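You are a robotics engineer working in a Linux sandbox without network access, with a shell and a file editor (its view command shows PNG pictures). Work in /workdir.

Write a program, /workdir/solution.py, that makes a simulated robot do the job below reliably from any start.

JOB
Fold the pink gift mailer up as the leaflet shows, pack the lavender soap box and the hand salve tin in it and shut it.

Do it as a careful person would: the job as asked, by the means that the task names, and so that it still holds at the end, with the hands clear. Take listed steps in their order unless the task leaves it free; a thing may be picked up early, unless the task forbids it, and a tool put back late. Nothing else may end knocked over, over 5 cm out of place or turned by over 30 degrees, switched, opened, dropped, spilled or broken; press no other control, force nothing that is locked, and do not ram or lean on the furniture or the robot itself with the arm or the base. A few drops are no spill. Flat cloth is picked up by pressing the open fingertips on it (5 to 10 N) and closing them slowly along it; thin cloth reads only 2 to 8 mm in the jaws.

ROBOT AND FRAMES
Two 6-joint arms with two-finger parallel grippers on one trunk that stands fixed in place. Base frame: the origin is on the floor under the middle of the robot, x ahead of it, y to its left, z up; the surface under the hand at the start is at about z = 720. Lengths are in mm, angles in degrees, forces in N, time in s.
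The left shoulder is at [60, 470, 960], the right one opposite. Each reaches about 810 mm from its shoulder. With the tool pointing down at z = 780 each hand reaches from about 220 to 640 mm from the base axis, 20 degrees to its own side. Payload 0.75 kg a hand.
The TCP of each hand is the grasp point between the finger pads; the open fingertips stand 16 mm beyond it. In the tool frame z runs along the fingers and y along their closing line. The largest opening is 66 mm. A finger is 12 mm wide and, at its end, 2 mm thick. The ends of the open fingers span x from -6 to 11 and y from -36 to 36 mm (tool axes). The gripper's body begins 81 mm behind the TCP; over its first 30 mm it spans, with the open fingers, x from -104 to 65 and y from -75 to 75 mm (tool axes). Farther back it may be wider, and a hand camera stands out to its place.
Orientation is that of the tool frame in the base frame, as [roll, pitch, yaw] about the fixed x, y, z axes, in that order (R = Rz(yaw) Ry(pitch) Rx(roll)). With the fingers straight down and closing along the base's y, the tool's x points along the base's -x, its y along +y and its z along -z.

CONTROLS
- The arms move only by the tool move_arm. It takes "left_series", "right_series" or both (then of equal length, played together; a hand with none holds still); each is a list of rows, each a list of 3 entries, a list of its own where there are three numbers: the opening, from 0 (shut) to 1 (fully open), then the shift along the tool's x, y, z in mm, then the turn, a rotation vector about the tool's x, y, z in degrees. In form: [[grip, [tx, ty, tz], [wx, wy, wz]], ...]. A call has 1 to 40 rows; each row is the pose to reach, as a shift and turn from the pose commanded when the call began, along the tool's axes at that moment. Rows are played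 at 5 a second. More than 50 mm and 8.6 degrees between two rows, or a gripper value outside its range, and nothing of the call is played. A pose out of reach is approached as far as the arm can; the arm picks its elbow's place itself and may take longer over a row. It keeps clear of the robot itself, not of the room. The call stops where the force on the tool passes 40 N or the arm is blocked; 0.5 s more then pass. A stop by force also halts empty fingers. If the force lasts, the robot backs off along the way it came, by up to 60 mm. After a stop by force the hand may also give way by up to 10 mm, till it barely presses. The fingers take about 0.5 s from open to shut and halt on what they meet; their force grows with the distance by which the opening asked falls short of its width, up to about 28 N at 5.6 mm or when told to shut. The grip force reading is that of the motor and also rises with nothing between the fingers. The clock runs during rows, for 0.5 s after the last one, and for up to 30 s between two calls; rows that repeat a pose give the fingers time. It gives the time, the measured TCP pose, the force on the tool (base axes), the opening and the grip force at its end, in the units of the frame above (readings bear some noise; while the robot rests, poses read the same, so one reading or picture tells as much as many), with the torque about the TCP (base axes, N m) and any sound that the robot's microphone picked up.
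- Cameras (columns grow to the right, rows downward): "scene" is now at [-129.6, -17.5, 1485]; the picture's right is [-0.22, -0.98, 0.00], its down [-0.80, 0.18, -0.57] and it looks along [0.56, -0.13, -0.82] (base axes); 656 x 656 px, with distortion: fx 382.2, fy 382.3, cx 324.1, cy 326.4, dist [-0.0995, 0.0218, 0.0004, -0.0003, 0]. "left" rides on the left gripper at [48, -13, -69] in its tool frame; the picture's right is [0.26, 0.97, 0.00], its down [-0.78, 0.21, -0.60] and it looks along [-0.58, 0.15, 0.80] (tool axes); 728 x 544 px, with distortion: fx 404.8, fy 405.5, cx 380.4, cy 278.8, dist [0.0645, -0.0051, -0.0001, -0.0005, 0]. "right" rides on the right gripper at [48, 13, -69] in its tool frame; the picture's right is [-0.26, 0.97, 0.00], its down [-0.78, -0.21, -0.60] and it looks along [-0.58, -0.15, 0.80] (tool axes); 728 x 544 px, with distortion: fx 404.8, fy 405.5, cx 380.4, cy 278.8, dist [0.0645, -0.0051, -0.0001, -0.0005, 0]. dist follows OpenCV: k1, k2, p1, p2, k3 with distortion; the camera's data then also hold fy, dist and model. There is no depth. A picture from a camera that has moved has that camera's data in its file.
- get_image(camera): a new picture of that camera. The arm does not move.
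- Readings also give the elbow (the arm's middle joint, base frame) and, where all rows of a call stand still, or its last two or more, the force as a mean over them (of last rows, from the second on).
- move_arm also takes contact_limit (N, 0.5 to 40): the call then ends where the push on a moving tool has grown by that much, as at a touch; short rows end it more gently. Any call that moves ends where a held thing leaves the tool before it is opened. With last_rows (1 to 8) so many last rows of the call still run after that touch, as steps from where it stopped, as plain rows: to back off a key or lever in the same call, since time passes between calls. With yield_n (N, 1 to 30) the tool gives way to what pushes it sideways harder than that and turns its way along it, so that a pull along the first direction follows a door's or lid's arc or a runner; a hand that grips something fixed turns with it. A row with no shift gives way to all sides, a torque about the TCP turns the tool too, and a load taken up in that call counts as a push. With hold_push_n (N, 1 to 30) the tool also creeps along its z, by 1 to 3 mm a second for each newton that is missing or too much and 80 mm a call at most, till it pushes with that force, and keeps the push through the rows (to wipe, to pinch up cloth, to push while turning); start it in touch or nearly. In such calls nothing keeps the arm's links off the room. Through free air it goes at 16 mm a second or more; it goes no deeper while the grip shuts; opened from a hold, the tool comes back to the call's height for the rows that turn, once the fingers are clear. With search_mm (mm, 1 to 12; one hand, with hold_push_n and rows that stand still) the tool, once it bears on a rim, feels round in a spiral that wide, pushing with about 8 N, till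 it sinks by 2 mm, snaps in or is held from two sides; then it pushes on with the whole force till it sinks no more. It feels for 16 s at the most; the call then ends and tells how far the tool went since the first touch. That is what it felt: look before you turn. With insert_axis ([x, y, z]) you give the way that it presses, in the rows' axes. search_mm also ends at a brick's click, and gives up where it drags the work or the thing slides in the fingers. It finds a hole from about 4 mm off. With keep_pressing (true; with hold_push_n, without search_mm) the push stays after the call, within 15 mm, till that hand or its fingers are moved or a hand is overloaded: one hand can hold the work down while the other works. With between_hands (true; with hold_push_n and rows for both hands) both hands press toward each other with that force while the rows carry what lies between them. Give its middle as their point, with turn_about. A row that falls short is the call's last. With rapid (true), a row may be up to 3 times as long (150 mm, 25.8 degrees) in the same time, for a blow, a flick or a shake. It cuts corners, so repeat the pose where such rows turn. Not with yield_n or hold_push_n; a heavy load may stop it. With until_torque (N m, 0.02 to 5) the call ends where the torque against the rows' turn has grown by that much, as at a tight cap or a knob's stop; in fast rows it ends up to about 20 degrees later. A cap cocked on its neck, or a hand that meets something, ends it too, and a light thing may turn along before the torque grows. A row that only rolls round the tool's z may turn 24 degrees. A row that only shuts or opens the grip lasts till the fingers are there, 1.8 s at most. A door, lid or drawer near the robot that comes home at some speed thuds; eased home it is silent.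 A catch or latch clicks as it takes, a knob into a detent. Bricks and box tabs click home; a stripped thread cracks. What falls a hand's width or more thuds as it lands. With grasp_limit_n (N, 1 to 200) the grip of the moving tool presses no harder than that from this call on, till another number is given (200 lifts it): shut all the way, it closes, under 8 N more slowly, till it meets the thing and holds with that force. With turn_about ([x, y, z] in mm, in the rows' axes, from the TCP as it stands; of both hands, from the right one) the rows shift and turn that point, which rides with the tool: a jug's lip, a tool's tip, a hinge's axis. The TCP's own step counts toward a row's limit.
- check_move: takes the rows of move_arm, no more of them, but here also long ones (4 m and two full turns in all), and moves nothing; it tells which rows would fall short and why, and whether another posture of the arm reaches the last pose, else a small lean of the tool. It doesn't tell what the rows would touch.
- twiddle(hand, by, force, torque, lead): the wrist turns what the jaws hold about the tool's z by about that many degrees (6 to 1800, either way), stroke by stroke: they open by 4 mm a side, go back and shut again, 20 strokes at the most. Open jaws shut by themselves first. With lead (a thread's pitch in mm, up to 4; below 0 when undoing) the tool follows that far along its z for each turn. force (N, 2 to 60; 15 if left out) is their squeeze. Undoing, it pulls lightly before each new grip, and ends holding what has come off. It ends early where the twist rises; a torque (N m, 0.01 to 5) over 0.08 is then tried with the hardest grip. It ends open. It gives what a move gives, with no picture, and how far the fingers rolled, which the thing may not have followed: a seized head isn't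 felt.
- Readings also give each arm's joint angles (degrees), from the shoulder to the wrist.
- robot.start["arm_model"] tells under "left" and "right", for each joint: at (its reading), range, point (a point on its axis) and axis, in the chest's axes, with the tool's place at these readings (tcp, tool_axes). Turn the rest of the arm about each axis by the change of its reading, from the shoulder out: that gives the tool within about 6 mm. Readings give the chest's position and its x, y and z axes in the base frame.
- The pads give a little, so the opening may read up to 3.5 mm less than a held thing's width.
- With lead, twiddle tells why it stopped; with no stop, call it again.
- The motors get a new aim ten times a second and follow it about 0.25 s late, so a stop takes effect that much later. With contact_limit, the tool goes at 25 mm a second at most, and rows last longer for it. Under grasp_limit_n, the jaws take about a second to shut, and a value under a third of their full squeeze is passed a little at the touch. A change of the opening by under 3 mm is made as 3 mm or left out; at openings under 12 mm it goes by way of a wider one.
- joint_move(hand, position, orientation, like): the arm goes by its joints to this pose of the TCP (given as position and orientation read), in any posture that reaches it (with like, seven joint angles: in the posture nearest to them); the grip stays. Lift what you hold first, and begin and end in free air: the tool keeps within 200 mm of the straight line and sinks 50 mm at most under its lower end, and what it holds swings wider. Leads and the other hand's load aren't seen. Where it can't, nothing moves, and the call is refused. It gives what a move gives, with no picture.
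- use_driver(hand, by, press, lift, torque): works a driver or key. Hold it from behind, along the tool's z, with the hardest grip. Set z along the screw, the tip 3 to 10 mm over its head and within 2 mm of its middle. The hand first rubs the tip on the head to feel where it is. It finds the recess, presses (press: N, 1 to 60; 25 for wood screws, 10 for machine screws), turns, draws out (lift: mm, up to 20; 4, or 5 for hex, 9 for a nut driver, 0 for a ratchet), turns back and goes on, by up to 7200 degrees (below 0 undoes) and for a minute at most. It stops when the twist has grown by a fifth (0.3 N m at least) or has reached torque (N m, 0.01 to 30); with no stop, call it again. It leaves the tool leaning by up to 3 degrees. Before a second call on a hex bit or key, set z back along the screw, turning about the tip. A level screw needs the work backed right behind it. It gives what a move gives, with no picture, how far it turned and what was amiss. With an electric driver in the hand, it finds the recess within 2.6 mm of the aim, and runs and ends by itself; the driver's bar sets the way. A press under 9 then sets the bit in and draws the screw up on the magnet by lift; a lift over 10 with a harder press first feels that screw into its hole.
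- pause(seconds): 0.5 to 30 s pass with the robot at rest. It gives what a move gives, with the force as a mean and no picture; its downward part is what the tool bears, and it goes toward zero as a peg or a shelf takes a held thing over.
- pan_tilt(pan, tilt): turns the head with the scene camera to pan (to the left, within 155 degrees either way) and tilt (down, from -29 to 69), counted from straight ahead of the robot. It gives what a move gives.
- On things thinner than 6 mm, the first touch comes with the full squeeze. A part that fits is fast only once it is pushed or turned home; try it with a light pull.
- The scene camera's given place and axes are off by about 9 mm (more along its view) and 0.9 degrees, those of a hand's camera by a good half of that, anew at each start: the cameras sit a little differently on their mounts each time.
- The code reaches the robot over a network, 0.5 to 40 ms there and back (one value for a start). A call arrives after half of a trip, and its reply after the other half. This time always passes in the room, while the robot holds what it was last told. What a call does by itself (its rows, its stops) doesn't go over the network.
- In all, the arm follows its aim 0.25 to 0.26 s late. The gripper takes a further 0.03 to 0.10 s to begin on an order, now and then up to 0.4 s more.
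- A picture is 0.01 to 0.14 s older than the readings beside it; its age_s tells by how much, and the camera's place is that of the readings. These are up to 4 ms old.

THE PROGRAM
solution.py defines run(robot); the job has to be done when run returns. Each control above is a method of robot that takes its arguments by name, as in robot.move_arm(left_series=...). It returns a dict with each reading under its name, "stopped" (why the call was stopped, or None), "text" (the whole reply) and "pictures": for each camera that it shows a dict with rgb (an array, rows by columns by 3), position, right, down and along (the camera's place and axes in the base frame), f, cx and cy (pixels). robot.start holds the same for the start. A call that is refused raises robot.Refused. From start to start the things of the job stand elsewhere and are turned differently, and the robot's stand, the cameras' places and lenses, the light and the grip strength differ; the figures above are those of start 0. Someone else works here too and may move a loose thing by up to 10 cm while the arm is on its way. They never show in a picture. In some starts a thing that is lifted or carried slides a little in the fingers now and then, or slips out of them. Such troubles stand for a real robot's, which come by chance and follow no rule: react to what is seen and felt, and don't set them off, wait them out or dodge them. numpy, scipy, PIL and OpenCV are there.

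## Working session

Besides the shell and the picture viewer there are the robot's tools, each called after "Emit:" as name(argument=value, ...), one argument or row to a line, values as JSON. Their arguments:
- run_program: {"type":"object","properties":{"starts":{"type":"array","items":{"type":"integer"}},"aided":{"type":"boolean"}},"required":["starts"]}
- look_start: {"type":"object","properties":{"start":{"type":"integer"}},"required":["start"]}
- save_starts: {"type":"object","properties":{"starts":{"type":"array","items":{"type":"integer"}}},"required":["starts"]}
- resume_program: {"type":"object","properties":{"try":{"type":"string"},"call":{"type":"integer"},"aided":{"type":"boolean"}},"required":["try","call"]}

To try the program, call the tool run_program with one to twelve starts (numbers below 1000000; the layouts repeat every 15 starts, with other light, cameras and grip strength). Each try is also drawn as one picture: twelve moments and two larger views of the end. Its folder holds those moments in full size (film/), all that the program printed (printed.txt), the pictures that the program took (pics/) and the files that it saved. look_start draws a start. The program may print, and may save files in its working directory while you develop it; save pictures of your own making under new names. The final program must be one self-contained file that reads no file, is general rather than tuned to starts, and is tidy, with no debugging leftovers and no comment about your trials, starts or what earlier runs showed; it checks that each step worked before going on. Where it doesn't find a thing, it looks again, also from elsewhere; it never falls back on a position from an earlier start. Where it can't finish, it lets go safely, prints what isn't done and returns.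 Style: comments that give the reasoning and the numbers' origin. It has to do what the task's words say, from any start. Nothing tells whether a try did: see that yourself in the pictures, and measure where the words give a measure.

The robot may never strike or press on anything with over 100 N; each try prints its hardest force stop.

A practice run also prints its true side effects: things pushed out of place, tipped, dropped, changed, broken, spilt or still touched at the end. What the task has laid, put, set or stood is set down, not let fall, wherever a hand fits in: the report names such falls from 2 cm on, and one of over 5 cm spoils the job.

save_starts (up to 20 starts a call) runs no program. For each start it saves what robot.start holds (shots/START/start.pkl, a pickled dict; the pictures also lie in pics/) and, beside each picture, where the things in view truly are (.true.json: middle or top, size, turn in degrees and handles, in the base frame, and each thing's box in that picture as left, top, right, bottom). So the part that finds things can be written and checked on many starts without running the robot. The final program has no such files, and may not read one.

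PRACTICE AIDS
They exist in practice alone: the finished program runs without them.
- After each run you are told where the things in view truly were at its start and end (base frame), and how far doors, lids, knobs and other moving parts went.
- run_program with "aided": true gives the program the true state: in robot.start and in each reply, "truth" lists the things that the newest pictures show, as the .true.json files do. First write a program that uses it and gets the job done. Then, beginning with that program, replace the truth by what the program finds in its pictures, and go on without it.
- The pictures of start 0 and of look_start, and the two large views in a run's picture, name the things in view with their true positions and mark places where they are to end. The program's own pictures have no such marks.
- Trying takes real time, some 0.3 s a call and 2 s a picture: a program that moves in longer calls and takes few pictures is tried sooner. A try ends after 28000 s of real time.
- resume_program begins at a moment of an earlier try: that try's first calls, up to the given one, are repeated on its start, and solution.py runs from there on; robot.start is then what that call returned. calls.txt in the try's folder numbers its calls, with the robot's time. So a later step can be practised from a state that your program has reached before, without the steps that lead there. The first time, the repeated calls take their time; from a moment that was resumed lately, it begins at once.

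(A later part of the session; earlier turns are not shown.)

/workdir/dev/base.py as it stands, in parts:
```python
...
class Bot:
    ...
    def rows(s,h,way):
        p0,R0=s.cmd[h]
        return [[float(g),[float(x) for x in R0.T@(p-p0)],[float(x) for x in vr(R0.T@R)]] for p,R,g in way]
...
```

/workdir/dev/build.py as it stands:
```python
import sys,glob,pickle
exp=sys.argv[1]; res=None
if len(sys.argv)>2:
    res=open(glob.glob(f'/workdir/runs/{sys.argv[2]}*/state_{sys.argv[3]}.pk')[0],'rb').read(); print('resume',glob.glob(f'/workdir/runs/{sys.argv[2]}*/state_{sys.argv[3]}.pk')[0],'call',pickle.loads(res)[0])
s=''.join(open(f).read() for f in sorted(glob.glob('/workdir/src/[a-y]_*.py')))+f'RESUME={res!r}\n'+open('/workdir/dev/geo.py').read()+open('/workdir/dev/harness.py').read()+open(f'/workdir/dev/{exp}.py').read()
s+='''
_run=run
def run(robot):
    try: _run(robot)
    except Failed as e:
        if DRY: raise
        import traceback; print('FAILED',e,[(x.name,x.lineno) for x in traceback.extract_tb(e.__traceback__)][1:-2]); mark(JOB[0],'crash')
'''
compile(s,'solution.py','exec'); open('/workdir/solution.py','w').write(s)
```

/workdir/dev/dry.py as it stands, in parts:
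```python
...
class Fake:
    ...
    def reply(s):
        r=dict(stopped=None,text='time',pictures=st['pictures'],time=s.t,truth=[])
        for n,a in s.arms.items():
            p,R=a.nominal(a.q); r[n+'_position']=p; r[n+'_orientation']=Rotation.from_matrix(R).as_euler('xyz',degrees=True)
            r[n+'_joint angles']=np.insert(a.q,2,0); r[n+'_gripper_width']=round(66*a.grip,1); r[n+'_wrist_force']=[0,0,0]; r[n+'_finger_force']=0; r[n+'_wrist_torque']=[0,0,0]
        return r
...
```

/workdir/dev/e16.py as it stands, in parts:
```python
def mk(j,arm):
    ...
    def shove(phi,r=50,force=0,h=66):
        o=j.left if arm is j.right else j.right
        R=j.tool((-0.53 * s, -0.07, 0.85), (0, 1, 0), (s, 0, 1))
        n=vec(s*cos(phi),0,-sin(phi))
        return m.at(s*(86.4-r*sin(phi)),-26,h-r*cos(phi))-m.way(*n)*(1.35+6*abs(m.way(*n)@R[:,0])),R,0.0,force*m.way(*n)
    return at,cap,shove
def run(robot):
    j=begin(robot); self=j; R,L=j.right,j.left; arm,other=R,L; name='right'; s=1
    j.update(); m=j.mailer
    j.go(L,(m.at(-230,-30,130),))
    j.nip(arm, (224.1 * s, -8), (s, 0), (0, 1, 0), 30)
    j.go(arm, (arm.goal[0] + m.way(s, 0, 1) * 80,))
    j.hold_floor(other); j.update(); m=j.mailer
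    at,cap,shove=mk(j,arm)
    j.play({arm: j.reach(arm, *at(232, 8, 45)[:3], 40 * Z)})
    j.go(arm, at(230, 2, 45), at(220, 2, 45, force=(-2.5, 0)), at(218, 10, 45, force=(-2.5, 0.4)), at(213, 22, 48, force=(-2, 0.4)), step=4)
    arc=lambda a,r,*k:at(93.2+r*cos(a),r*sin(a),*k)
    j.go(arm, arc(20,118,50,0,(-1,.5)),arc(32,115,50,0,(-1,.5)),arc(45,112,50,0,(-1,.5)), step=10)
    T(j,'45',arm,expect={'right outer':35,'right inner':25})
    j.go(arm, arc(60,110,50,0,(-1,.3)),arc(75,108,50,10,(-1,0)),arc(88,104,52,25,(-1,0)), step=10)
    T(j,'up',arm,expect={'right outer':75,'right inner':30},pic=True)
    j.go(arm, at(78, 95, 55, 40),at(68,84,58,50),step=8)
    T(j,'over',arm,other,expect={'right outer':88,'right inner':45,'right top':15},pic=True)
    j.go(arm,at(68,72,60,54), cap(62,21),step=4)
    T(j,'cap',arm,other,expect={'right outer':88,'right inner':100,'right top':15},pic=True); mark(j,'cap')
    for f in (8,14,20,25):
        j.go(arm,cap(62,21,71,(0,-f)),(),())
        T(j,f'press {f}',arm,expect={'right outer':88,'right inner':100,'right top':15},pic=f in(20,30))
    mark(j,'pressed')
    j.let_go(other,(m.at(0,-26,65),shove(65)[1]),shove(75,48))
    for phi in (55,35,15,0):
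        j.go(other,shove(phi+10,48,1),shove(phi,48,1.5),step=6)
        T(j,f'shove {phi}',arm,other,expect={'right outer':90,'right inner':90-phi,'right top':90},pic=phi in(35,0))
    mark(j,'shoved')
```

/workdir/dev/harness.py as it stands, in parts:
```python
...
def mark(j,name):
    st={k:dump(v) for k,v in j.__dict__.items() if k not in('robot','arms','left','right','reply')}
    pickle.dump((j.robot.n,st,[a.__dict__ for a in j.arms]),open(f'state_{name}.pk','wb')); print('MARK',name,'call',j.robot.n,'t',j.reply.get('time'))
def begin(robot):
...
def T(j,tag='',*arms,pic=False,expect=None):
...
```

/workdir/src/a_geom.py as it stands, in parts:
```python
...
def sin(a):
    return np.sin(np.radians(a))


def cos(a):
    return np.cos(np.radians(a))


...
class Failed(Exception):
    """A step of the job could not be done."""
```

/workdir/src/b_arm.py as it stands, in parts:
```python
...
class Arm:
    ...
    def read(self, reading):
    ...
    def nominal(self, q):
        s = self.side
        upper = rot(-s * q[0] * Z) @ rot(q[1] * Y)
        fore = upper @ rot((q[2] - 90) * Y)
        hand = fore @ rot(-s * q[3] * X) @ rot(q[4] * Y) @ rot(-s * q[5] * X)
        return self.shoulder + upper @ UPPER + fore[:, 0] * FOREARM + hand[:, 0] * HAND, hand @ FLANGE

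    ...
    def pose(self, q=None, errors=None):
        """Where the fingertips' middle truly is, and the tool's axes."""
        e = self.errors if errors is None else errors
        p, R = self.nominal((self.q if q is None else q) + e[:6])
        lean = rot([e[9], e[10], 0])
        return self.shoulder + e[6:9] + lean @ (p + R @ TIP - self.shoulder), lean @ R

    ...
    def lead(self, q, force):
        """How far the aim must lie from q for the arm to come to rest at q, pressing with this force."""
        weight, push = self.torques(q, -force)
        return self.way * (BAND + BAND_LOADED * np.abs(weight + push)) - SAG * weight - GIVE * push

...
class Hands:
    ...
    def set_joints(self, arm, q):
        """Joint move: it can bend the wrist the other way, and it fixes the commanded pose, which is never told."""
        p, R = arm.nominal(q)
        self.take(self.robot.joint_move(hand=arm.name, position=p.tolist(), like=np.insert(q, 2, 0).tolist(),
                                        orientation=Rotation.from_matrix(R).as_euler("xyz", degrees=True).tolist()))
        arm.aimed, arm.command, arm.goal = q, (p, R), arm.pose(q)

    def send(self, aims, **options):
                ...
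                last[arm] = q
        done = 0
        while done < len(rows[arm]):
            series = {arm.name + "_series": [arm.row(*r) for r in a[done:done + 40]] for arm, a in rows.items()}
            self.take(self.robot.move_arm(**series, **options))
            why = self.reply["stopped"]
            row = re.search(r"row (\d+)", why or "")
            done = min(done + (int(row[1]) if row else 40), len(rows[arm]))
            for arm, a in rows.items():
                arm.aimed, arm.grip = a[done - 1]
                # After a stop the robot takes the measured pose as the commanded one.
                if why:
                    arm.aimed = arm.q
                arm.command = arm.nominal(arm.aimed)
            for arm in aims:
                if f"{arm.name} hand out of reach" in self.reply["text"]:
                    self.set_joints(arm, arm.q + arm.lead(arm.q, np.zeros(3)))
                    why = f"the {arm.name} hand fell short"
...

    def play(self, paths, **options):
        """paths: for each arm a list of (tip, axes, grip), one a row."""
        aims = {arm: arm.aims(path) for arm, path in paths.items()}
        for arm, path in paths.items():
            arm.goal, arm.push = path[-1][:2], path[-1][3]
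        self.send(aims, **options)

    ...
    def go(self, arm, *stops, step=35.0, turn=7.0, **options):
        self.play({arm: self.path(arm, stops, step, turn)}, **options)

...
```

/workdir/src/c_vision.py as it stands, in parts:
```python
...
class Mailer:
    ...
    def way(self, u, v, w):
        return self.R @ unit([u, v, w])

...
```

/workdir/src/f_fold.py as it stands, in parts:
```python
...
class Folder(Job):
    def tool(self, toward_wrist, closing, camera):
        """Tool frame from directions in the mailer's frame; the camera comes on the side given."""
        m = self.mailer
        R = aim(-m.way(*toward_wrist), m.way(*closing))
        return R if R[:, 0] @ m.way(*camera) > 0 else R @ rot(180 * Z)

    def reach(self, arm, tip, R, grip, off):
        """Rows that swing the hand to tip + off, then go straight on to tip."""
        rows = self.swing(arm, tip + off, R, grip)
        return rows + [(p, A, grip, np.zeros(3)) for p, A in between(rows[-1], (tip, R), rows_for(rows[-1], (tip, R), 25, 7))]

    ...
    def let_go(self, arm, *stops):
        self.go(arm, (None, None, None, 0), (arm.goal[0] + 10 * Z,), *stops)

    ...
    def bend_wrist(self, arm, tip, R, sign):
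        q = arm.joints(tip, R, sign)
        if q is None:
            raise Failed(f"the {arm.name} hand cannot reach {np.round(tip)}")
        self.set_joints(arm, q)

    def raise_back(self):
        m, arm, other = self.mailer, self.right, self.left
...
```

```bash
cd /workdir && python3 - <<'E'
s=open('src/b_arm.py').read()
old=s[s.index("            for arm, a in rows.items():\n                arm.aimed, arm.grip"):s.index("    def play(self")]
new='''            short = [arm for arm in aims if f"{arm.name} hand out of reach" in self.reply["text"]]
            # Card that slides out from between the fingers counts as a lost hold, but is no reason to stop.
            failed = short or why and "left the tool" not in why
            for arm, a in rows.items():
                arm.aimed, arm.grip = a[done - 1]
                arm.command = arm.nominal(arm.aimed)
            # A stop leaves the commanded pose unknown by a centimetre or so, so it is set anew.
            for arm in aims if why or short else ():
                if failed:
                    self.set_joints(arm, arm.q + arm.lead(arm.q, np.zeros(3)))
                    arm.goal, arm.push = arm.pose(), np.zeros(3)
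                else:
                    self.set_joints(arm, arm.aimed)
            if failed:
                raise Failed("a move was stopped: " + (why or "out of reach"))

'''
s=s.replace(old,new)
s=s.replace("arm.aimed, arm.command, arm.goal = q, (p, R), arm.pose(q)","arm.aimed, arm.command = q, (p, R)")
open('src/b_arm.py','w').write(s)
s=open('src/f_fold.py').read()
s=s.replace("        self.set_joints(arm, q)\n","        self.set_joints(arm, q)\n        arm.goal = tip, R\n")
open('src/f_fold.py','w').write(s)

s=open('dev/e16.py').read()
s=s[:s.index('def run')]
s=s.replace("v=8):","v=-14):").replace("(-0.53 * s, -0.07, 0.85), (0, 1, 0)","(-0.48 * s, -0.04, 0.87), (0, 1, 0)").replace(",-26,h-r",",-14,h-r").replace("R,0.0,force*m.way","R,0.6,force*m.way")
open('dev/rollbase.py','w').write(s)
s+='''def run(robot):
    j=begin(robot); self=j; R,L=j.right,j.left; arm,other=R,L; name='right'; s=1
    m=j.mailer
    at,cap,shove=mk(j,arm)
    A=j.tool((s*.9,.35,1),(-.35*s,.9,0),(-s,0,1))
    j.play({arm:j.reach(arm,m.at(s*100,108,105),A,0.0,m.way(s,0,.3)*75)})
    j.go(arm,(m.at(s*100,56,105),),(m.at(s*100,95,105),),(m.at(s*175,85,120),),step=15)
    A=j.tool((s*.9,-.4,1),(.4*s,.9,0),(-s,0,1))
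    j.go(arm,(m.at(s*150,-90,75),A),(m.at(s*70,-85,48),))
    j.go(arm,(m.at(s*70,-63.5,48),None,None,m.way(0,1,0)*.5),(),(m.at(s*70,-80,48),None,None,0),(m.at(s*150,-80,80),),step=12)
    j.play({arm: j.reach(arm, *at(232, 8, 45)[:3], 40 * Z)})
    j.go(arm, at(230, 2, 45), at(220, 2, 45, force=(-2.5, 0)), at(218, 10, 45, force=(-2.5, 0.4)), at(213, 22, 48, force=(-2, 0.4)), step=4)
    arc=lambda a,r,*k:at(93.2+r*cos(a),r*sin(a),*k)
    j.go(arm, arc(20,118,50,0,(-1,.5)),arc(32,115,50,0,(-1,.5)),arc(45,112,50,0,(-1,.5)),arc(60,110,50,0,(-1,.3)),arc(75,108,50,10,(-1,0)),arc(88,104,52,25,(-1,0)), step=10)
    T(j,'up',arm,expect={'right outer':75,'right inner':30})
    j.go(arm, at(78, 95, 55, 40),at(68,84,58,50),step=8)
    j.go(arm,at(67,72,60,56), cap(62,24),cap(62,24,68,(0,-10)),(),step=4)
    T(j,'cap',arm,other,expect={'right outer':88,'right inner':45,'right top':80},pic=True); mark(j,'cap')
    j.let_go(other,(m.at(0,-14,65),shove(65)[1],0.6),shove(75,48))
    j.go(other,*[shove(phi,50,1) for phi in (60,45,30,20)],step=6)
    T(j,'shove 20',arm,other,expect={'right outer':90,'right inner':70,'right top':90},pic=True)
    j.go(arm,cap(62,24,72,(-1.5,0)))
    T(j,'eased',arm,other)
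    j.go(other,*[shove(phi,51,2) for phi in (12,6,0)],(),step=4)
    T(j,'shove 0',arm,other,expect={'right outer':90,'right inner':110,'right top':70},pic=True); mark(j,'shoved')
    for f in (6,12,20):
        j.go(arm,cap(62,24,68,(-2,-f)),(),()); T(j,f'press {f}',arm,other)
    mark(j,'pressed')
    j.go(other,shove(20,50)); T(j,'back',arm,other)
    j.go(arm,cap(62,24,76)); T(j,'up',arm,other)
'''
open('dev/e20.py','w').write(s)
E
python3 dev/build.py e20 044 held && python3 dev/dry.py | cut -c1-250
```

```text
resume /workdir/runs/044_start5/state_held.pk call 137
[145] up: | r q [ 32 32 110 80 44 -40] f+/right inner:-2
[147] cap: | r q [ 32 47 106 98 52 -60] f-/right outer:-0 f+/right top:0 f+/right inner:0 | l q [ 51 44 94 36 21 110] f+/floor:0 f-/floor:0 rail/left front ear:1
MARK cap call 147 t 34.60000000000001
[149] shove 20: | r q [ 32 47 106 98 52 -60] f-/right outer:0 f+/right top:0 f+/right inner:0 f+/OTHER f+:17 f+/OTHER f-:16 | l q [ 55 52 72 21 32 130] f+/right inner:-0 f-/right inner:1 f+/OTHER f+:18 f-/OTHER f+:16
[150] eased: | r q [ 32 46 106 98 52 -60] f-/right front ear:-1 f+/OTHER f+:18 f+/OTHER f-:16 | l q [ 55 52 72 21 32 130] f+/OTHER f+:18 f-/OTHER f+:16
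[151] shove 0: | r q [ 32 46 106 98 52 -60] f-/right front ear:-1 f-/right outer:0 f+/OTHER f+:14 f+/OTHER f-:11 f+/OTHER cube:16 f-/OTHER f+:14 f-/OTHER f-:16 | l q [ 56 55 67 19 34 133] f+/front:1 f+/right inner:-0 f-/right inner:0 f+/OTHER f+:15 f
MARK shoved call 151 t 42.0
[152] press 6: | r q [ 32 47 106 98 52 -60] f+/OTHER f+:14 f+/OTHER f-:10 f+/OTHER cube:19 f-/OTHER f+:13 f-/OTHER f-:16 | l q [ 56 55 67 19 34 133] f+/front:1 f+/OTHER f+:14 f+/OTHER f-:14 f-/OTHER f+:11 f-/OTHER f-:16
[153] press 12: | r q [ 32 47 106 98 52 -60] f+/OTHER f+:14 f+/OTHER f-:10 f+/OTHER cube:19 f-/OTHER f+:13 f-/OTHER f-:16 | l q [ 56 55 67 19 34 133] f+/front:1 f+/OTHER f+:14 f+/OTHER f-:14 f-/OTHER f+:11 f-/OTHER f-:16
[154] press 20: | r q [ 32 47 106 98 52 -60] f+/OTHER f+:14 f+/OTHER f-:10 f+/OTHER cube:19 f-/OTHER f+:13 f-/OTHER f-:16 | l q [ 56 55 67 19 34 133] f+/front:1 f+/OTHER f+:14 f+/OTHER f-:14 f-/OTHER f+:11 f-/OTHER f-:16
MARK pressed call 154 t 45.300000000000004
[155] back: | r q [ 32 47 106 98 52 -60] f+/OTHER f+:17 f+/OTHER f-:16 | l q [ 55 52 72 21 32 130] f+/OTHER f+:18 f-/OTHER f+:16
[156] up: | r q [ 32 46 106 98 52 -59] f-/right front ear:-1 f+/OTHER f+:18 f+/OTHER f-:16 | l q [ 55 52 72 21 32 130] f+/OTHER f+:19 f+/OTHER f-:19 f-/OTHER f+:16
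dry ok, time 47
```

Emit:
resume_program(
  try="runs/044_start5",
  call=137,
  aided=true,
)

```text
start 5: the program ran to its end; ended at 323 s after 20 calls; force stops 0; side effects: gift mailer right side is still touched; gift mailer right inner is still touched; picture: runs/047_start5/film.png
truly, at the start (base frame, mm): pink gift mailer middle [302.0, -43.0, 721.0], turned -125.0 degrees; lavender soap box middle [311.0, -372.0, 733.0], turned -88.0 degrees; pink gift mailer inside top [306.0, -45.0, 723.0], turned -125.0 degrees; hand salve tin middle [404.0, -375.0, 732.0], turned -92.0 degrees; pink gift mailer left outer wall middle [374.0, 59.0, 721.0], turned to -0.0 degrees (shut 90.0, open 0.0); pink gift mailer back wall middle [376.0, -95.0, 721.0], turned to -0.0 degrees (shut 90.0, open 0.0); pink gift mailer left back ear middle [442.0, 1.0, 721.0], turned to 0.0 degrees (shut 90.0, open 0.0); pink gift mailer left wall top middle [394.0, 88.0, 721.0], turned to 0.0 degrees (shut 90.0, open 0.0); pink gift mailer front wall middle [229.0, 9.0, 721.0], turned to 0.0 degrees (shut 90.0, open 0.0); pink gift mailer left front ear middle [296.0, 103.0, 721.0], turned to -0.0 degrees (shut 90.0, open 0.0); pink gift mailer left inner wall middle [414.0, 116.0, 721.0], turned to 0.0 degrees (shut 90.0, open 0.0); pink gift mailer left lid wing middle [510.0, -61.0, 721.0], turned to 0.0 degrees (shut 90.0, open 0.0); pink gift mailer lid middle [449.0, -146.0, 721.0], turned to -0.0 degrees (shut 90.0, open 0.0); pink gift mailer right outer wall middle [230.0, -145.0, 721.0], turned to -0.0 degrees (shut 90.0, open 0.0); pink gift mailer right back ear middle [308.0, -189.0, 721.0], turned to 0.0 degrees (shut 90.0, open 0.0); outer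 shower door middle [168.0, -645.0, 944.0], slid to 0.0 (shut 0.0, open 580.0)
truly, at the end (base frame, mm): pink gift mailer middle [390.0, 6.0, 721.0], turned -83.0 degrees; lavender soap box middle [311.0, -372.0, 733.0], turned -88.0 degrees; hand salve tin middle [404.0, -375.0, 732.0], turned -92.0 degrees; pink gift mailer right outer wall middle [401.0, -88.0, 753.0], turned to 88.5 degrees (shut 90.0, open 0.0); pink gift mailer right wall top middle [401.0, -85.0, 785.0], turned to 86.1 degrees (shut 90.0, open 0.0); pink gift mailer right inner wall middle [399.0, -67.0, 758.0], turned to 67.0 degrees (shut 90.0, open 0.0); pink gift mailer right front ear middle [365.0, -88.0, 754.0], turned to 89.3 degrees (shut 90.0, open 0.0); pink gift mailer front wall middle [328.0, -2.0, 753.0], turned to 84.2 degrees (shut 90.0, open 0.0); pink gift mailer back wall middle [452.0, 13.0, 753.0], turned to 84.2 degrees (shut 90.0, open 0.0); pink gift mailer right lid wing middle [473.0, -90.0, 842.0], turned to 1.3 degrees (shut 90.0, open 0.0); pink gift mailer lid middle [460.0, 14.0, 841.0], turned to 0.5 degrees (shut 90.0, open 0.0); pink gift mailer left front ear middle [341.0, 99.0, 754.0], turned to 70.0 degrees (shut 90.0, open 0.0); pink gift mailer left back ear middle [415.0, 103.0, 754.0], turned to 81.6 degrees (shut 90.0, open 0.0); pink gift mailer left outer wall middle [375.0, 130.0, 722.0], turned to 0.0 degrees (shut 90.0, open 0.0); pink gift mailer left lid wing middle [448.0, 119.0, 842.0], turned to 0.0 degrees (shut 90.0, open 0.0); pink gift mailer tuck flap middle [468.0, 15.0, 926.0], turned to -0.0 degrees (shut 90.0, open 0.0)
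truly, parts that move: pink gift mailer left outer wall turns from 90 (shut) to 0 (open) degrees: -0 at the start, -0 to 0.1 on the way, 0 at the end; pink gift mailer back wall turns from 90 (shut) to 0 (open) degrees: -0 at the start, -0 to 85.5 on the way, 84.2 at the end; pink gift mailer left back ear turns from 90 (shut) to 0 (open) degrees: 0 at the start, 0 to 81.7 on the way, 81.6 at the end; pink gift mailer left wall top turns from 90 (shut) to 0 (open) degrees: 0 at the start, -0.1 to 0.1 on the way, 0.1 at the end; pink gift mailer front wall turns from 90 (shut) to 0 (open) degrees: 0 at the start, 0 to 86 on the way, 84.2 at the end; pink gift mailer left front ear turns from 90 (shut) to 0 (open) degrees: -0 at the start, -0 to 85.5 on the way, 70 at the end; pink gift mailer left inner wall turns from 90 (shut) to 0 (open) degrees: 0 at the start, 0 to 0.2 on the way, 0.2 at the end; pink gift mailer left lid wing turns from 90 (shut) to 0 (open) degrees: 0 at the start, 0 to 0 on the way, 0 at the end
rO=90 rT=68 rI=53 | off [-1.2 0.7] 0.7 | r miss [1 4 2] F [-1 0 11] w 55 f+/right top:-1 f+/right inner:-1 | l miss [-0 1 -0] F [-2 1 17] w 0 f+/floor:1 f-/floor:1
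MARK cap call 147 t 307.9
[149] shove 20: B=84 rO=89 rT=89 rI=66 | off [ 3. -2.2] 2.3 | r miss [ 3 3 -4] F [0 0 6] w 55 f-/right outer:0 f+/right top:-2 f+/right inner:-2 f+/OTHER f+:20 f+/OTHER f-:14 | l miss [-1 0 -1] F [-5 -2 3] w 40 f+/front:0 f+/right inner:0 f-/OTHER f+:14
[150] eased: rI=67 | off [ 2.1 -1.8] 2.1 | r miss [ 3 -0 0] F [ 1 2 -3] w 54 f-/right outer:0 f+/OTHER f+:18 f+/OTHER f-:17 | l miss [-1 -0 -1] F [-5 -2 2] w 40 f+/front:-1 f+/right inner:1 f+/OTHER f+:19 f-/OTHER f+:17
[151] shove 0: rI=75 | off [ 8.4 -0.4] 1.8 | r miss [ 8 5 -0] F [ 6 2 -2] w 54 f-/right outer:-0 f+/OTHER f+:19 f+/OTHER f-:16 | l miss [-5 5 -2] F [-13 -3 4] w 40 f+/front:0 f+/right inner:0 f-/right inner:1 f+/OTHER f+:19 f+/OTHER f-:19 f-/OTHER f+:15
MARK shoved call 151 t 316.1
[152] press 6: | off [ 9.6 -0.1] 2.0 tilt 2 z 724.0 | r miss [ 9 4 -5] F [ 7 -2 5] w 55 f-/floor:0 f-/right outer:1 f+/right top:-3 f+/right inner:-3 f+/OTHER f+:15 f+/OTHER f-:15 | l miss [-4 4 -1] F [-10 -3 4] w 40 f+/front:-1 f+/right inner:0 f-/right inner:1 f+/OTHER f+:17 f-/OTHER f+:14
[153] press 12: | off [ 9.6 -0.5] 1.8 tilt 1 z 723.0 | r miss [ 8 4 -6] F [3 0 8] w 56 f-/floor:0 f-/right outer:0 f+/right top:-3 f+/right inner:-3 f+/OTHER f+:15 f+/OTHER f-:15 f-/table:0 | l miss [-4 4 -1] F [-9 -3 3] w 40 f+/front:-0 f+/right inner:0 f-/right inner:0 f+/OTHER f+:16 f-/OTHER f+:14
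[154] press 20: lfe=84 | off [ 9.8 -0.6] 1.9 tilt 2 z 725.0 | r miss [ 8 4 -7] F [ 7 -2 21] w 55 f-/floor:-0 f+/right outer:0 f-/right outer:-0 f+/right top:-3 f+/right inner:-3 f+/OTHER f+:14 f+/OTHER f-:14 f-/table:0 | l miss [-3 4 -1] F [-10 -2 4] w 40 f+/front:-0 f+/right inner:0 f-/right inner:0 f+/OTHER f+:16 f-/OTHER f+:14
MARK pressed call 154 t 319.8
[155] back: lfe=72 | off [ 9.8 -1. ] 2.1 tilt 2 z 725.0 | r miss [ 8 4 -7] F [ 7 -2 22] w 55 f-/floor:-1 f+/right outer:1 f-/right outer:-0 f+/right top:-3 f+/right inner:-3 f+/OTHER f-:13 f-/table:0 | l miss [ 1 -0 -1] F [ 6 3 -2] w 40 f+/front:-0 f-/OTHER f+:14
   MSG 156 stopped in row 4 (right hand): the held thing left the tool; the commanded pose is now the measured one
[157] up: lfe=70 rT=86 rI=67 | off [ 4.2 -0.5] 2.1 | r miss [ 5 3 -1] F [-0 2 -3] w 53 f-/right outer:-0 f+/OTHER f-:16 | l miss [-2 1 -1] F [-1 -0 -0] w 40 f+/front:0 f+/right inner:1 f-/right inner:0 f-/OTHER f+:17
```

```bash
cd /workdir && sed -i 's/(-0.48 \* s, -0.04, 0.87)/(-0.41 * s, -0.03, 0.91)/; s/,-14,h-r/,-11,h-r/; s/R,0.6,force/R,0.52,force/; s/v=-14):/v=-13):/' dev/rollbase.py && cat dev/rollbase.py > dev/e21.py && cat >> dev/e21.py <<'E'
def run(robot):
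    j=begin(robot); self=j; R,L=j.right,j.left; arm,other=R,L; name='right'; s=1
    m=j.mailer
    at,cap,shove=mk(j,arm)
    j.let_go(other,(m.at(0,-11,65),shove(65)[1],0.52),shove(75,48))
    j.go(arm,cap(62,24,72,(-1,0)))
    T(j,'eased',arm,other)
    j.go(other,*[shove(phi,50,1,h) for phi,h in ((60,66),(45,66),(30,67))],step=6)
    T(j,'shove 30',arm,other,expect={'right outer':90,'right inner':70,'right top':90},pic=True)
    j.go(arm,cap(62,24,72,(-2.5,0)))
    for phi,h in ((20,69),(10,72),(0,73)):
        j.go(other,shove(phi,50,2,h),step=4)
        T(j,f'shove {phi}',arm,other,expect={'right outer':90,'right inner':110,'right top':70})
    mark(j,'shoved')
    for f in (6,12,20):
        j.go(arm,cap(62,24,68,(-2,-f)),(),()); T(j,f'press {f}',arm,other)
    mark(j,'pressed')
    j.go(other,shove(20,50)); T(j,'back',arm,other)
    j.go(arm,cap(62,24,76)); T(j,'up',arm,other)
E
python3 dev/build.py e21 047 cap && python3 dev/dry.py | cut -c1-330 | sed -n '2,5p'
```

```text
resume /workdir/runs/047_start5/state_cap.pk call 147
[150] shove 30: | r q [ 32 46 106 98 52 -60] f-/right front ear:-1 f-/right outer:0 f+/OTHER f+:13 f+/OTHER f-:16 | l q [ 55 52 69 14 39 136] f+/OTHER f+:13 f-/OTHER f+:16
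[152] shove 20: | r q [ 32 46 106 98 52 -60] f-/right front ear:-1 f-/right outer:0 f+/OTHER f+:12 f+/OTHER f-:15 | l q [ 56 54 66 13 39 137] f+/OTHER f+:12 f-/OTHER f+:14
[153] shove 10: | r q [ 32 46 106 98 52 -60] f-/right front ear:-1 f-/right outer:0 f+/OTHER f+:9 f+/OTHER f-:10 f-/OTHER f+:19 f-/OTHER f-:20 | l q [ 56 55 64 13 41 138] f+/OTHER f+:9 f-/OTHER f+:11
[154] shove 0: | r q [ 32 46 106 98 52 -60] f-/right front ear:-1 f-/right outer:0 f+/OTHER f+:7 f+/OTHER f-:9 f+/OTHER cube:15 f-/OTHER f+:15 f-/OTHER f-:16 | l q [ 56 57 61 12 42 140] f+/right inner:-0 f-/right inner:0 f+/OTHER f+:7 f+/OTHER f-:17 f-/OTHER f+:9 f-/OTHER f-:18 cube/OTHER f+:18
```

Emit:
resume_program(
  try="runs/047_start5",
  call=147,
  aided=true,
)

```text
start 5: the program ran to its end; ended at 323 s after 12 calls; force stops 0; side effects: gift mailer right side is still touched; gift mailer right roll is still touched; gift mailer right inner is still touched; gift mailer left front ear is still touched; picture: runs/048_start5/film.png
truly, at the start (base frame, mm): pink gift mailer middle [302.0, -43.0, 721.0], turned -125.0 degrees; lavender soap box middle [311.0, -372.0, 733.0], turned -88.0 degrees; pink gift mailer inside top [306.0, -45.0, 723.0], turned -125.0 degrees; hand salve tin middle [404.0, -375.0, 732.0], turned -92.0 degrees; pink gift mailer left outer wall middle [374.0, 59.0, 721.0], turned to -0.0 degrees (shut 90.0, open 0.0); pink gift mailer back wall middle [376.0, -95.0, 721.0], turned to -0.0 degrees (shut 90.0, open 0.0); pink gift mailer left back ear middle [442.0, 1.0, 721.0], turned to 0.0 degrees (shut 90.0, open 0.0); pink gift mailer left wall top middle [394.0, 88.0, 721.0], turned to 0.0 degrees (shut 90.0, open 0.0); pink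 gift mailer front wall middle [229.0, 9.0, 721.0], turned to 0.0 degrees (shut 90.0, open 0.0); pink gift mailer left front ear middle [296.0, 103.0, 721.0], turned to -0.0 degrees (shut 90.0, open 0.0); pink gift mailer left inner wall middle [414.0, 116.0, 721.0], turned to 0.0 degrees (shut 90.0, open 0.0); pink gift mailer left lid wing middle [510.0, -61.0, 721.0], turned to 0.0 degrees (shut 90.0, open 0.0); pink gift mailer lid middle [449.0, -146.0, 721.0], turned to -0.0 degrees (shut 90.0, open 0.0); pink gift mailer right outer wall middle [230.0, -145.0, 721.0], turned to -0.0 degrees (shut 90.0, open 0.0); pink gift mailer right back ear middle [308.0, -189.0, 721.0], turned to 0.0 degrees (shut 90.0, open 0.0); outer shower door middle [168.0, -645.0, 944.0], slid to 0.0 (shut 0.0, open 580.0)
truly, at the end (base frame, mm): pink gift mailer middle [394.0, 3.0, 738.0], turned -85.0 degrees; lavender soap box middle [311.0, -372.0, 733.0], turned -88.0 degrees; pink gift mailer inside top [398.0, 3.0, 740.0], turned -85.0 degrees; hand salve tin middle [404.0, -375.0, 732.0], turned -92.0 degrees; pink gift mailer right outer wall middle [403.0, -92.0, 764.0], turned to 88.6 degrees (shut 90.0, open 0.0); pink gift mailer right front ear middle [367.0, -92.0, 766.0], turned to 89.3 degrees (shut 90.0, open 0.0); pink gift mailer right inner wall middle [401.0, -74.0, 769.0], turned to 70.7 degrees (shut 90.0, open 0.0); pink gift mailer right wall top middle [403.0, -92.0, 796.0], turned to 86.3 degrees (shut 90.0, open 0.0); pink gift mailer front wall middle [333.0, -5.0, 770.0], turned to 84.5 degrees (shut 90.0, open 0.0); pink gift mailer back wall middle [456.0, 7.0, 769.0], turned to 84.2 degrees (shut 90.0, open 0.0); pink gift mailer right lid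 wing middle [476.0, -103.0, 851.0], turned to 1.3 degrees (shut 90.0, open 0.0); pink gift mailer lid middle [466.0, 2.0, 857.0], turned to 0.6 degrees (shut 90.0, open 0.0); pink gift mailer left front ear middle [349.0, 94.0, 778.0], turned to 75.1 degrees (shut 90.0, open 0.0); pink gift mailer left back ear middle [422.0, 97.0, 777.0], turned to 81.7 degrees (shut 90.0, open 0.0); pink gift mailer left outer wall middle [382.0, 127.0, 747.0], turned to -0.1 degrees (shut 90.0, open 0.0); pink gift mailer left lid wing middle [457.0, 107.0, 865.0], turned to 0.0 degrees (shut 90.0, open 0.0)
truly, parts that move: pink gift mailer left outer wall turns from 90 (shut) to 0 (open) degrees: -0 at the start, -0.1 to -0 on the way, -0.1 at the end; pink gift mailer back wall turns from 90 (shut) to 0 (open) degrees: -0 at the start, -0 to 85.5 on the way, 84.2 at the end; pink gift mailer left back ear turns from 90 (shut) to 0 (open) degrees: 0 at the start, 0 to 81.7 on the way, 81.7 at the end; pink gift mailer left wall top turns from 90 (shut) to 0 (open) degrees: 0 at the start, 0 to 0.1 on the way, 0.1 at the end; pink gift mailer front wall turns from 90 (shut) to 0 (open) degrees: 0 at the start, 0 to 86 on the way, 84.5 at the end; pink gift mailer left front ear turns from 90 (shut) to 0 (open) degrees: -0 at the start, -0 to 75.1 on the way, 75.1 at the end; pink gift mailer left inner wall turns from 90 (shut) to 0 (open) degrees: 0 at the start, 0 to 0 on the way, 0 at the end; pink gift mailer left lid wing turns from 90 (shut) to 0 (open) degrees: 0 at the start, 0 to 0 on the way, 0 at the end
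f [-0.9 1.1] 1.1 | r miss [-1 1 3] F [-0 2 -3] w 54 f-/right outer:1 f+/OTHER f+:13 f+/OTHER f-:17 | l miss [-2 1 -1] F [-7 -3 3] w 34 f-/right inner:1 f+/OTHER f+:14 f-/OTHER f+:18
[152] shove 20: rT=90 rI=70 | off [-1.8 -0.1] 1.4 | r miss [-1 2 4] F [ 2 3 -3] w 54 f-/right outer:-0 f+/OTHER f+:15 f+/OTHER f-:12 | l miss [ 0 -1 -0] F [-7 -2 1] w 34 f-/right inner:0 f+/OTHER f+:15 f-/OTHER f+:11
[153] shove 10: rI=74 | off [0.1 1.2] 1.1 | r miss [-0 3 3] F [ 3 2 -2] w 54 f-/right outer:0 f+/OTHER f+:12 f+/OTHER f-:12 f+/OTHER cube:19 | l miss [-4 2 -2] F [-11 -4 3] w 34 f+/right inner:0 f-/right inner:1 f+/OTHER f+:12 f+/OTHER f-:18 f-/OTHER f+:11 f-/OTHER f-:19
[154] shove 0: rT=89 rI=76 | off [4.9 3.4] 1.5 | r miss [5 7 3] F [ 7 1 -3] w 54 f-/right outer:1 f+/OTHER f+:12 f+/OTHER f-:13 f+/OTHER cube:19 | l miss [-7 5 -3] F [-16 -3 5] w 34 f+/right inner:0 f-/right inner:-0 f+/OTHER f+:13 f+/OTHER f-:17 f-/OTHER f+:11 f-/OTHER f-:18
MARK shoved call 154 t 317.4
[155] press 6: | off [8.1 3.4] 1.2 tilt 3 z 727.0 | r miss [ 7 3 -6] F [4 0 3] w 54 f-/floor:1 f+/right outer:0 f-/right outer:1 f+/right top:-4 f+/right inner:-4 f+/OTHER f+:8 f+/OTHER f-:10 | l miss [-2 3 -1] F [-9 -2 3] w 34 f+/right inner:0 f-/right inner:0 f+/OTHER f+:9 f-/OTHER f+:11
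[156] press 12: | off [8.7 3.3] 1.3 tilt 6 z 731.0 | r miss [ 7 2 -8] F [5 0 8] w 53 f-/floor:-0 f+/right front ear:0 f+/right outer:-1 f-/right outer:-0 f+/right top:-5 f+/right inner:-5 f+/OTHER f+:8 f+/OTHER f-:9 f-/table:1 | l miss [-1 2 -1] F [-8 -2 4] w 34 f+/right inner:-0 f-/right inner:-1 f+/OTHER f+:9 f-/OTHER f+:10
[157] press 20: | off [9.3 3.1] 1.4 tilt 8 z 734.0 | r miss [ 8 2 -9] F [ 6 -2 19] w 52 f-/floor:-1 f+/right front ear:-1 f+/right outer:-2 f-/right outer:-1 f+/right top:-6 f+/right inner:-6 f+/OTHER f+:9 f+/OTHER f-:8 f-/table:-0 | l miss [-0 1 -0] F [-8 -2 2] w 34 f+/right inner:-0 f-/right inner:-1 f+/OTHER f+:9 f-/OTHER f+:9
MARK pressed call 157 t 320.8
[158] back: rT=87 rI=63 | off [9.1 2.9] 1.5 tilt 6 z 732.0 | r miss [ 8 2 -8] F [ 7 -3 21] w 52 f-/floor:-1 f+/right front ear:-1 f+/right outer:-2 f-/right outer:-1 f+/right top:-6 f+/right inner:-6 f+/OTHER f+:14 f+/OTHER f-:13 f-/table:0 | l miss [ 1 -1 2] F [ 6 2 -1] w 34 f+/right inner:0 f-/right inner:1 f+/OTHER f+:14 f-/OTHER f+:13
[159] up: rI=71 | off [7.2 2.7] 0.4 tilt 4 z 738.0 | r miss [ 5 1 -4] F [-1 2 -6] w 55 f-/right outer:-1 f+/OTHER f+:13 f+/OTHER f-:15 | l miss [ 0 -0 3] F [ 4 2 -0] w 34 f+/OTHER f+:14 f-/OTHER f+:15
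```

```bash
cd /workdir && cat > dev/e19.py <<'E'
def run(robot):
    j=begin(robot); arm=j.right
    j.go(arm,(None,None,None,-6*Z),()); T(j,'down',arm)
    for g in (14,8,5,3,2):
        j.go(arm,(),(),(),(),grasp_limit_n=g); T(j,f"limit {g} w {arm.width} f {j.reply['right_finger_force']}",arm)
    j.go(arm,(None,None,None,-12*Z),(),()); T(j,'down',arm)
    j.go(arm,(None,None,None,0),(None,None,0.3),(),(),grasp_limit_n=200); T(j,'opened',arm); mark(j,'opened')
E
python3 dev/build.py e19 046 squeezed
```

```text
resume /workdir/runs/046_start5/state_squeezed.pk call 168
```

Emit:
resume_program(
  try="runs/046_start5",
  call=168,
  aided=true,
)

```text
start 5: the program ran to its end; ended at 347 s after 8 calls; force stops 0; side effects: none; picture: runs/049_start5/film.png
truly, at the start (base frame, mm): pink gift mailer middle [302.0, -43.0, 721.0], turned -125.0 degrees; lavender soap box middle [311.0, -372.0, 733.0], turned -88.0 degrees; pink gift mailer inside top [306.0, -45.0, 723.0], turned -125.0 degrees; hand salve tin middle [404.0, -375.0, 732.0], turned -92.0 degrees; pink gift mailer left outer wall middle [374.0, 59.0, 721.0], turned to -0.0 degrees (shut 90.0, open 0.0); pink gift mailer back wall middle [376.0, -95.0, 721.0], turned to -0.0 degrees (shut 90.0, open 0.0); pink gift mailer left back ear middle [442.0, 1.0, 721.0], turned to 0.0 degrees (shut 90.0, open 0.0); pink gift mailer left wall top middle [394.0, 88.0, 721.0], turned to 0.0 degrees (shut 90.0, open 0.0); pink gift mailer front wall middle [229.0, 9.0, 721.0], turned to 0.0 degrees (shut 90.0, open 0.0); pink gift mailer left front ear middle [296.0, 103.0, 721.0], turned to -0.0 degrees (shut 90.0, open 0.0); pink gift mailer left inner wall middle [414.0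, 116.0, 721.0], turned to 0.0 degrees (shut 90.0, open 0.0); pink gift mailer left lid wing middle [510.0, -61.0, 721.0], turned to 0.0 degrees (shut 90.0, open 0.0); pink gift mailer lid middle [449.0, -146.0, 721.0], turned to -0.0 degrees (shut 90.0, open 0.0); pink gift mailer right outer wall middle [230.0, -145.0, 721.0], turned to -0.0 degrees (shut 90.0, open 0.0); pink gift mailer right back ear middle [308.0, -189.0, 721.0], turned to 0.0 degrees (shut 90.0, open 0.0); outer shower door middle [168.0, -645.0, 944.0], slid to 0.0 (shut 0.0, open 580.0)
truly, at the end (base frame, mm): pink gift mailer middle [381.0, 7.0, 721.0], turned -86.0 degrees; lavender soap box middle [311.0, -372.0, 733.0], turned -88.0 degrees; pink gift mailer inside top [385.0, 7.0, 723.0], turned -86.0 degrees; hand salve tin middle [404.0, -375.0, 732.0], turned -92.0 degrees; pink gift mailer right inner wall middle [388.0, -79.0, 755.0], turned to 104.6 degrees (shut 90.0, open 0.0); pink gift mailer right outer wall middle [388.0, -86.0, 753.0], turned to 89.7 degrees (shut 90.0, open 0.0); pink gift mailer right wall top middle [388.0, -83.0, 785.0], turned to 74.5 degrees (shut 90.0, open 0.0); pink gift mailer right front ear middle [352.0, -86.0, 754.0], turned to 89.5 degrees (shut 90.0, open 0.0); pink gift mailer left lid wing middle [445.0, 117.0, 842.0], turned to 0.0 degrees (shut 90.0, open 0.0); pink gift mailer right lid wing middle [460.0, -93.0, 842.0], turned to 1.4 degrees (shut 90.0, open 0.0); pink gift mailer back wall middle [443.0, 12.0, 753.0], turned to 83.8 degrees (shut 90.0, open 0.0); pink gift mailer front wall middle [319.0, 2.0, 753.0], turned to 84.6 degrees (shut 90.0, open 0.0); pink gift mailer left front ear middle [339.0, 96.0, 754.0], turned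 to 85.1 degrees (shut 90.0, open 0.0); pink gift mailer left back ear middle [410.0, 103.0, 754.0], turned to 81.3 degrees (shut 90.0, open 0.0); pink gift mailer left wall top middle [369.0, 166.0, 722.0], turned to 0.1 degrees (shut 90.0, open 0.0); pink gift mailer left inner wall middle [367.0, 200.0, 722.0], turned to 0.2 degrees (shut 90.0, open 0.0)
truly, parts that move: pink gift mailer left outer wall turns from 90 (shut) to 0 (open) degrees: -0 at the start, -0 to 0.3 on the way, 0.3 at the end; pink gift mailer back wall turns from 90 (shut) to 0 (open) degrees: -0 at the start, -0 to 83.8 on the way, 83.8 at the end; pink gift mailer left back ear turns from 90 (shut) to 0 (open) degrees: 0 at the start, 0 to 81.4 on the way, 81.3 at the end; pink gift mailer left wall top turns from 90 (shut) to 0 (open) degrees: 0 at the start, 0 to 0.1 on the way, 0.1 at the end; pink gift mailer front wall turns from 90 (shut) to 0 (open) degrees: 0 at the start, 0 to 84.6 on the way, 84.6 at the end; pink gift mailer left front ear turns from 90 (shut) to 0 (open) degrees: -0 at the start, -0 to 85.2 on the way, 85.1 at the end; pink gift mailer left inner wall turns from 90 (shut) to 0 (open) degrees: 0 at the start, 0 to 0.2 on the way, 0.2 at the end; pink gift mailer left lid wing turns from 90 (shut) to 0 (open) degrees: 0 at the start, 0 to 0 on the way, 0 at the end
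[169] down: F=85 B=84 lfe=85 lbe=81 rO=90 rT=69 rI=111 rW=1 | off [ 1.5 -6.1] -0.7 tilt 1 z 723.0 | r miss [ 1 -2 1] F [-0 1 -0] w 8 f-/right outer:-1 f+/right top:1 f-/right top:1 f+/right inner:-0
[170] limit 14 w 8.6 f 14.2: | off [ 1.2 -8.3] -0.6 tilt 1 z 722.0 | r miss [ 1 -3 1] F [-0 1 2] w 9 f-/right outer:-0 f+/right inner:-0
[171] limit 8 w 9.0 f 8.1: | off [ 0.8 -8.5] -0.5 | r miss [ 1 -3 1] F [-1 1 2] w 9 f-/right outer:0 f+/right inner:-0
[172] limit 5 w 9.0 f 7.5: | off [ 1. -8.5] -0.5 | r miss [ 1 -3 1] F [-0 1 0] w 9 f-/right outer:-0 f+/right inner:-0
[173] limit 3 w 9.0 f 4.6: | off [ 2.1 -9.2] -0.6 | r miss [ 2 -4 0] F [ 2 -1 0] w 9 f-/right outer:-0 f+/right inner:-0
[174] limit 2 w 9.0 f 4.7: | off [ 2.1 -9.2] -0.6 | r miss [ 2 -4 0] F [ 2 -1 1] w 9 f-/right outer:-0 f+/right inner:-0
[175] down: rT=75 rI=105 | off [ 2.1 -9.2] -0.6 | r miss [ 2 -3 -2] F [-1 1 5] w 9 f-/right outer:-0 f+/right inner:-0
[176] opened: | off [ 2.5 -9.6] -0.4 | r miss [ 2 -3 -1] F [-0 0 -2] w 20
MARK opened call 176 t 346.9
```

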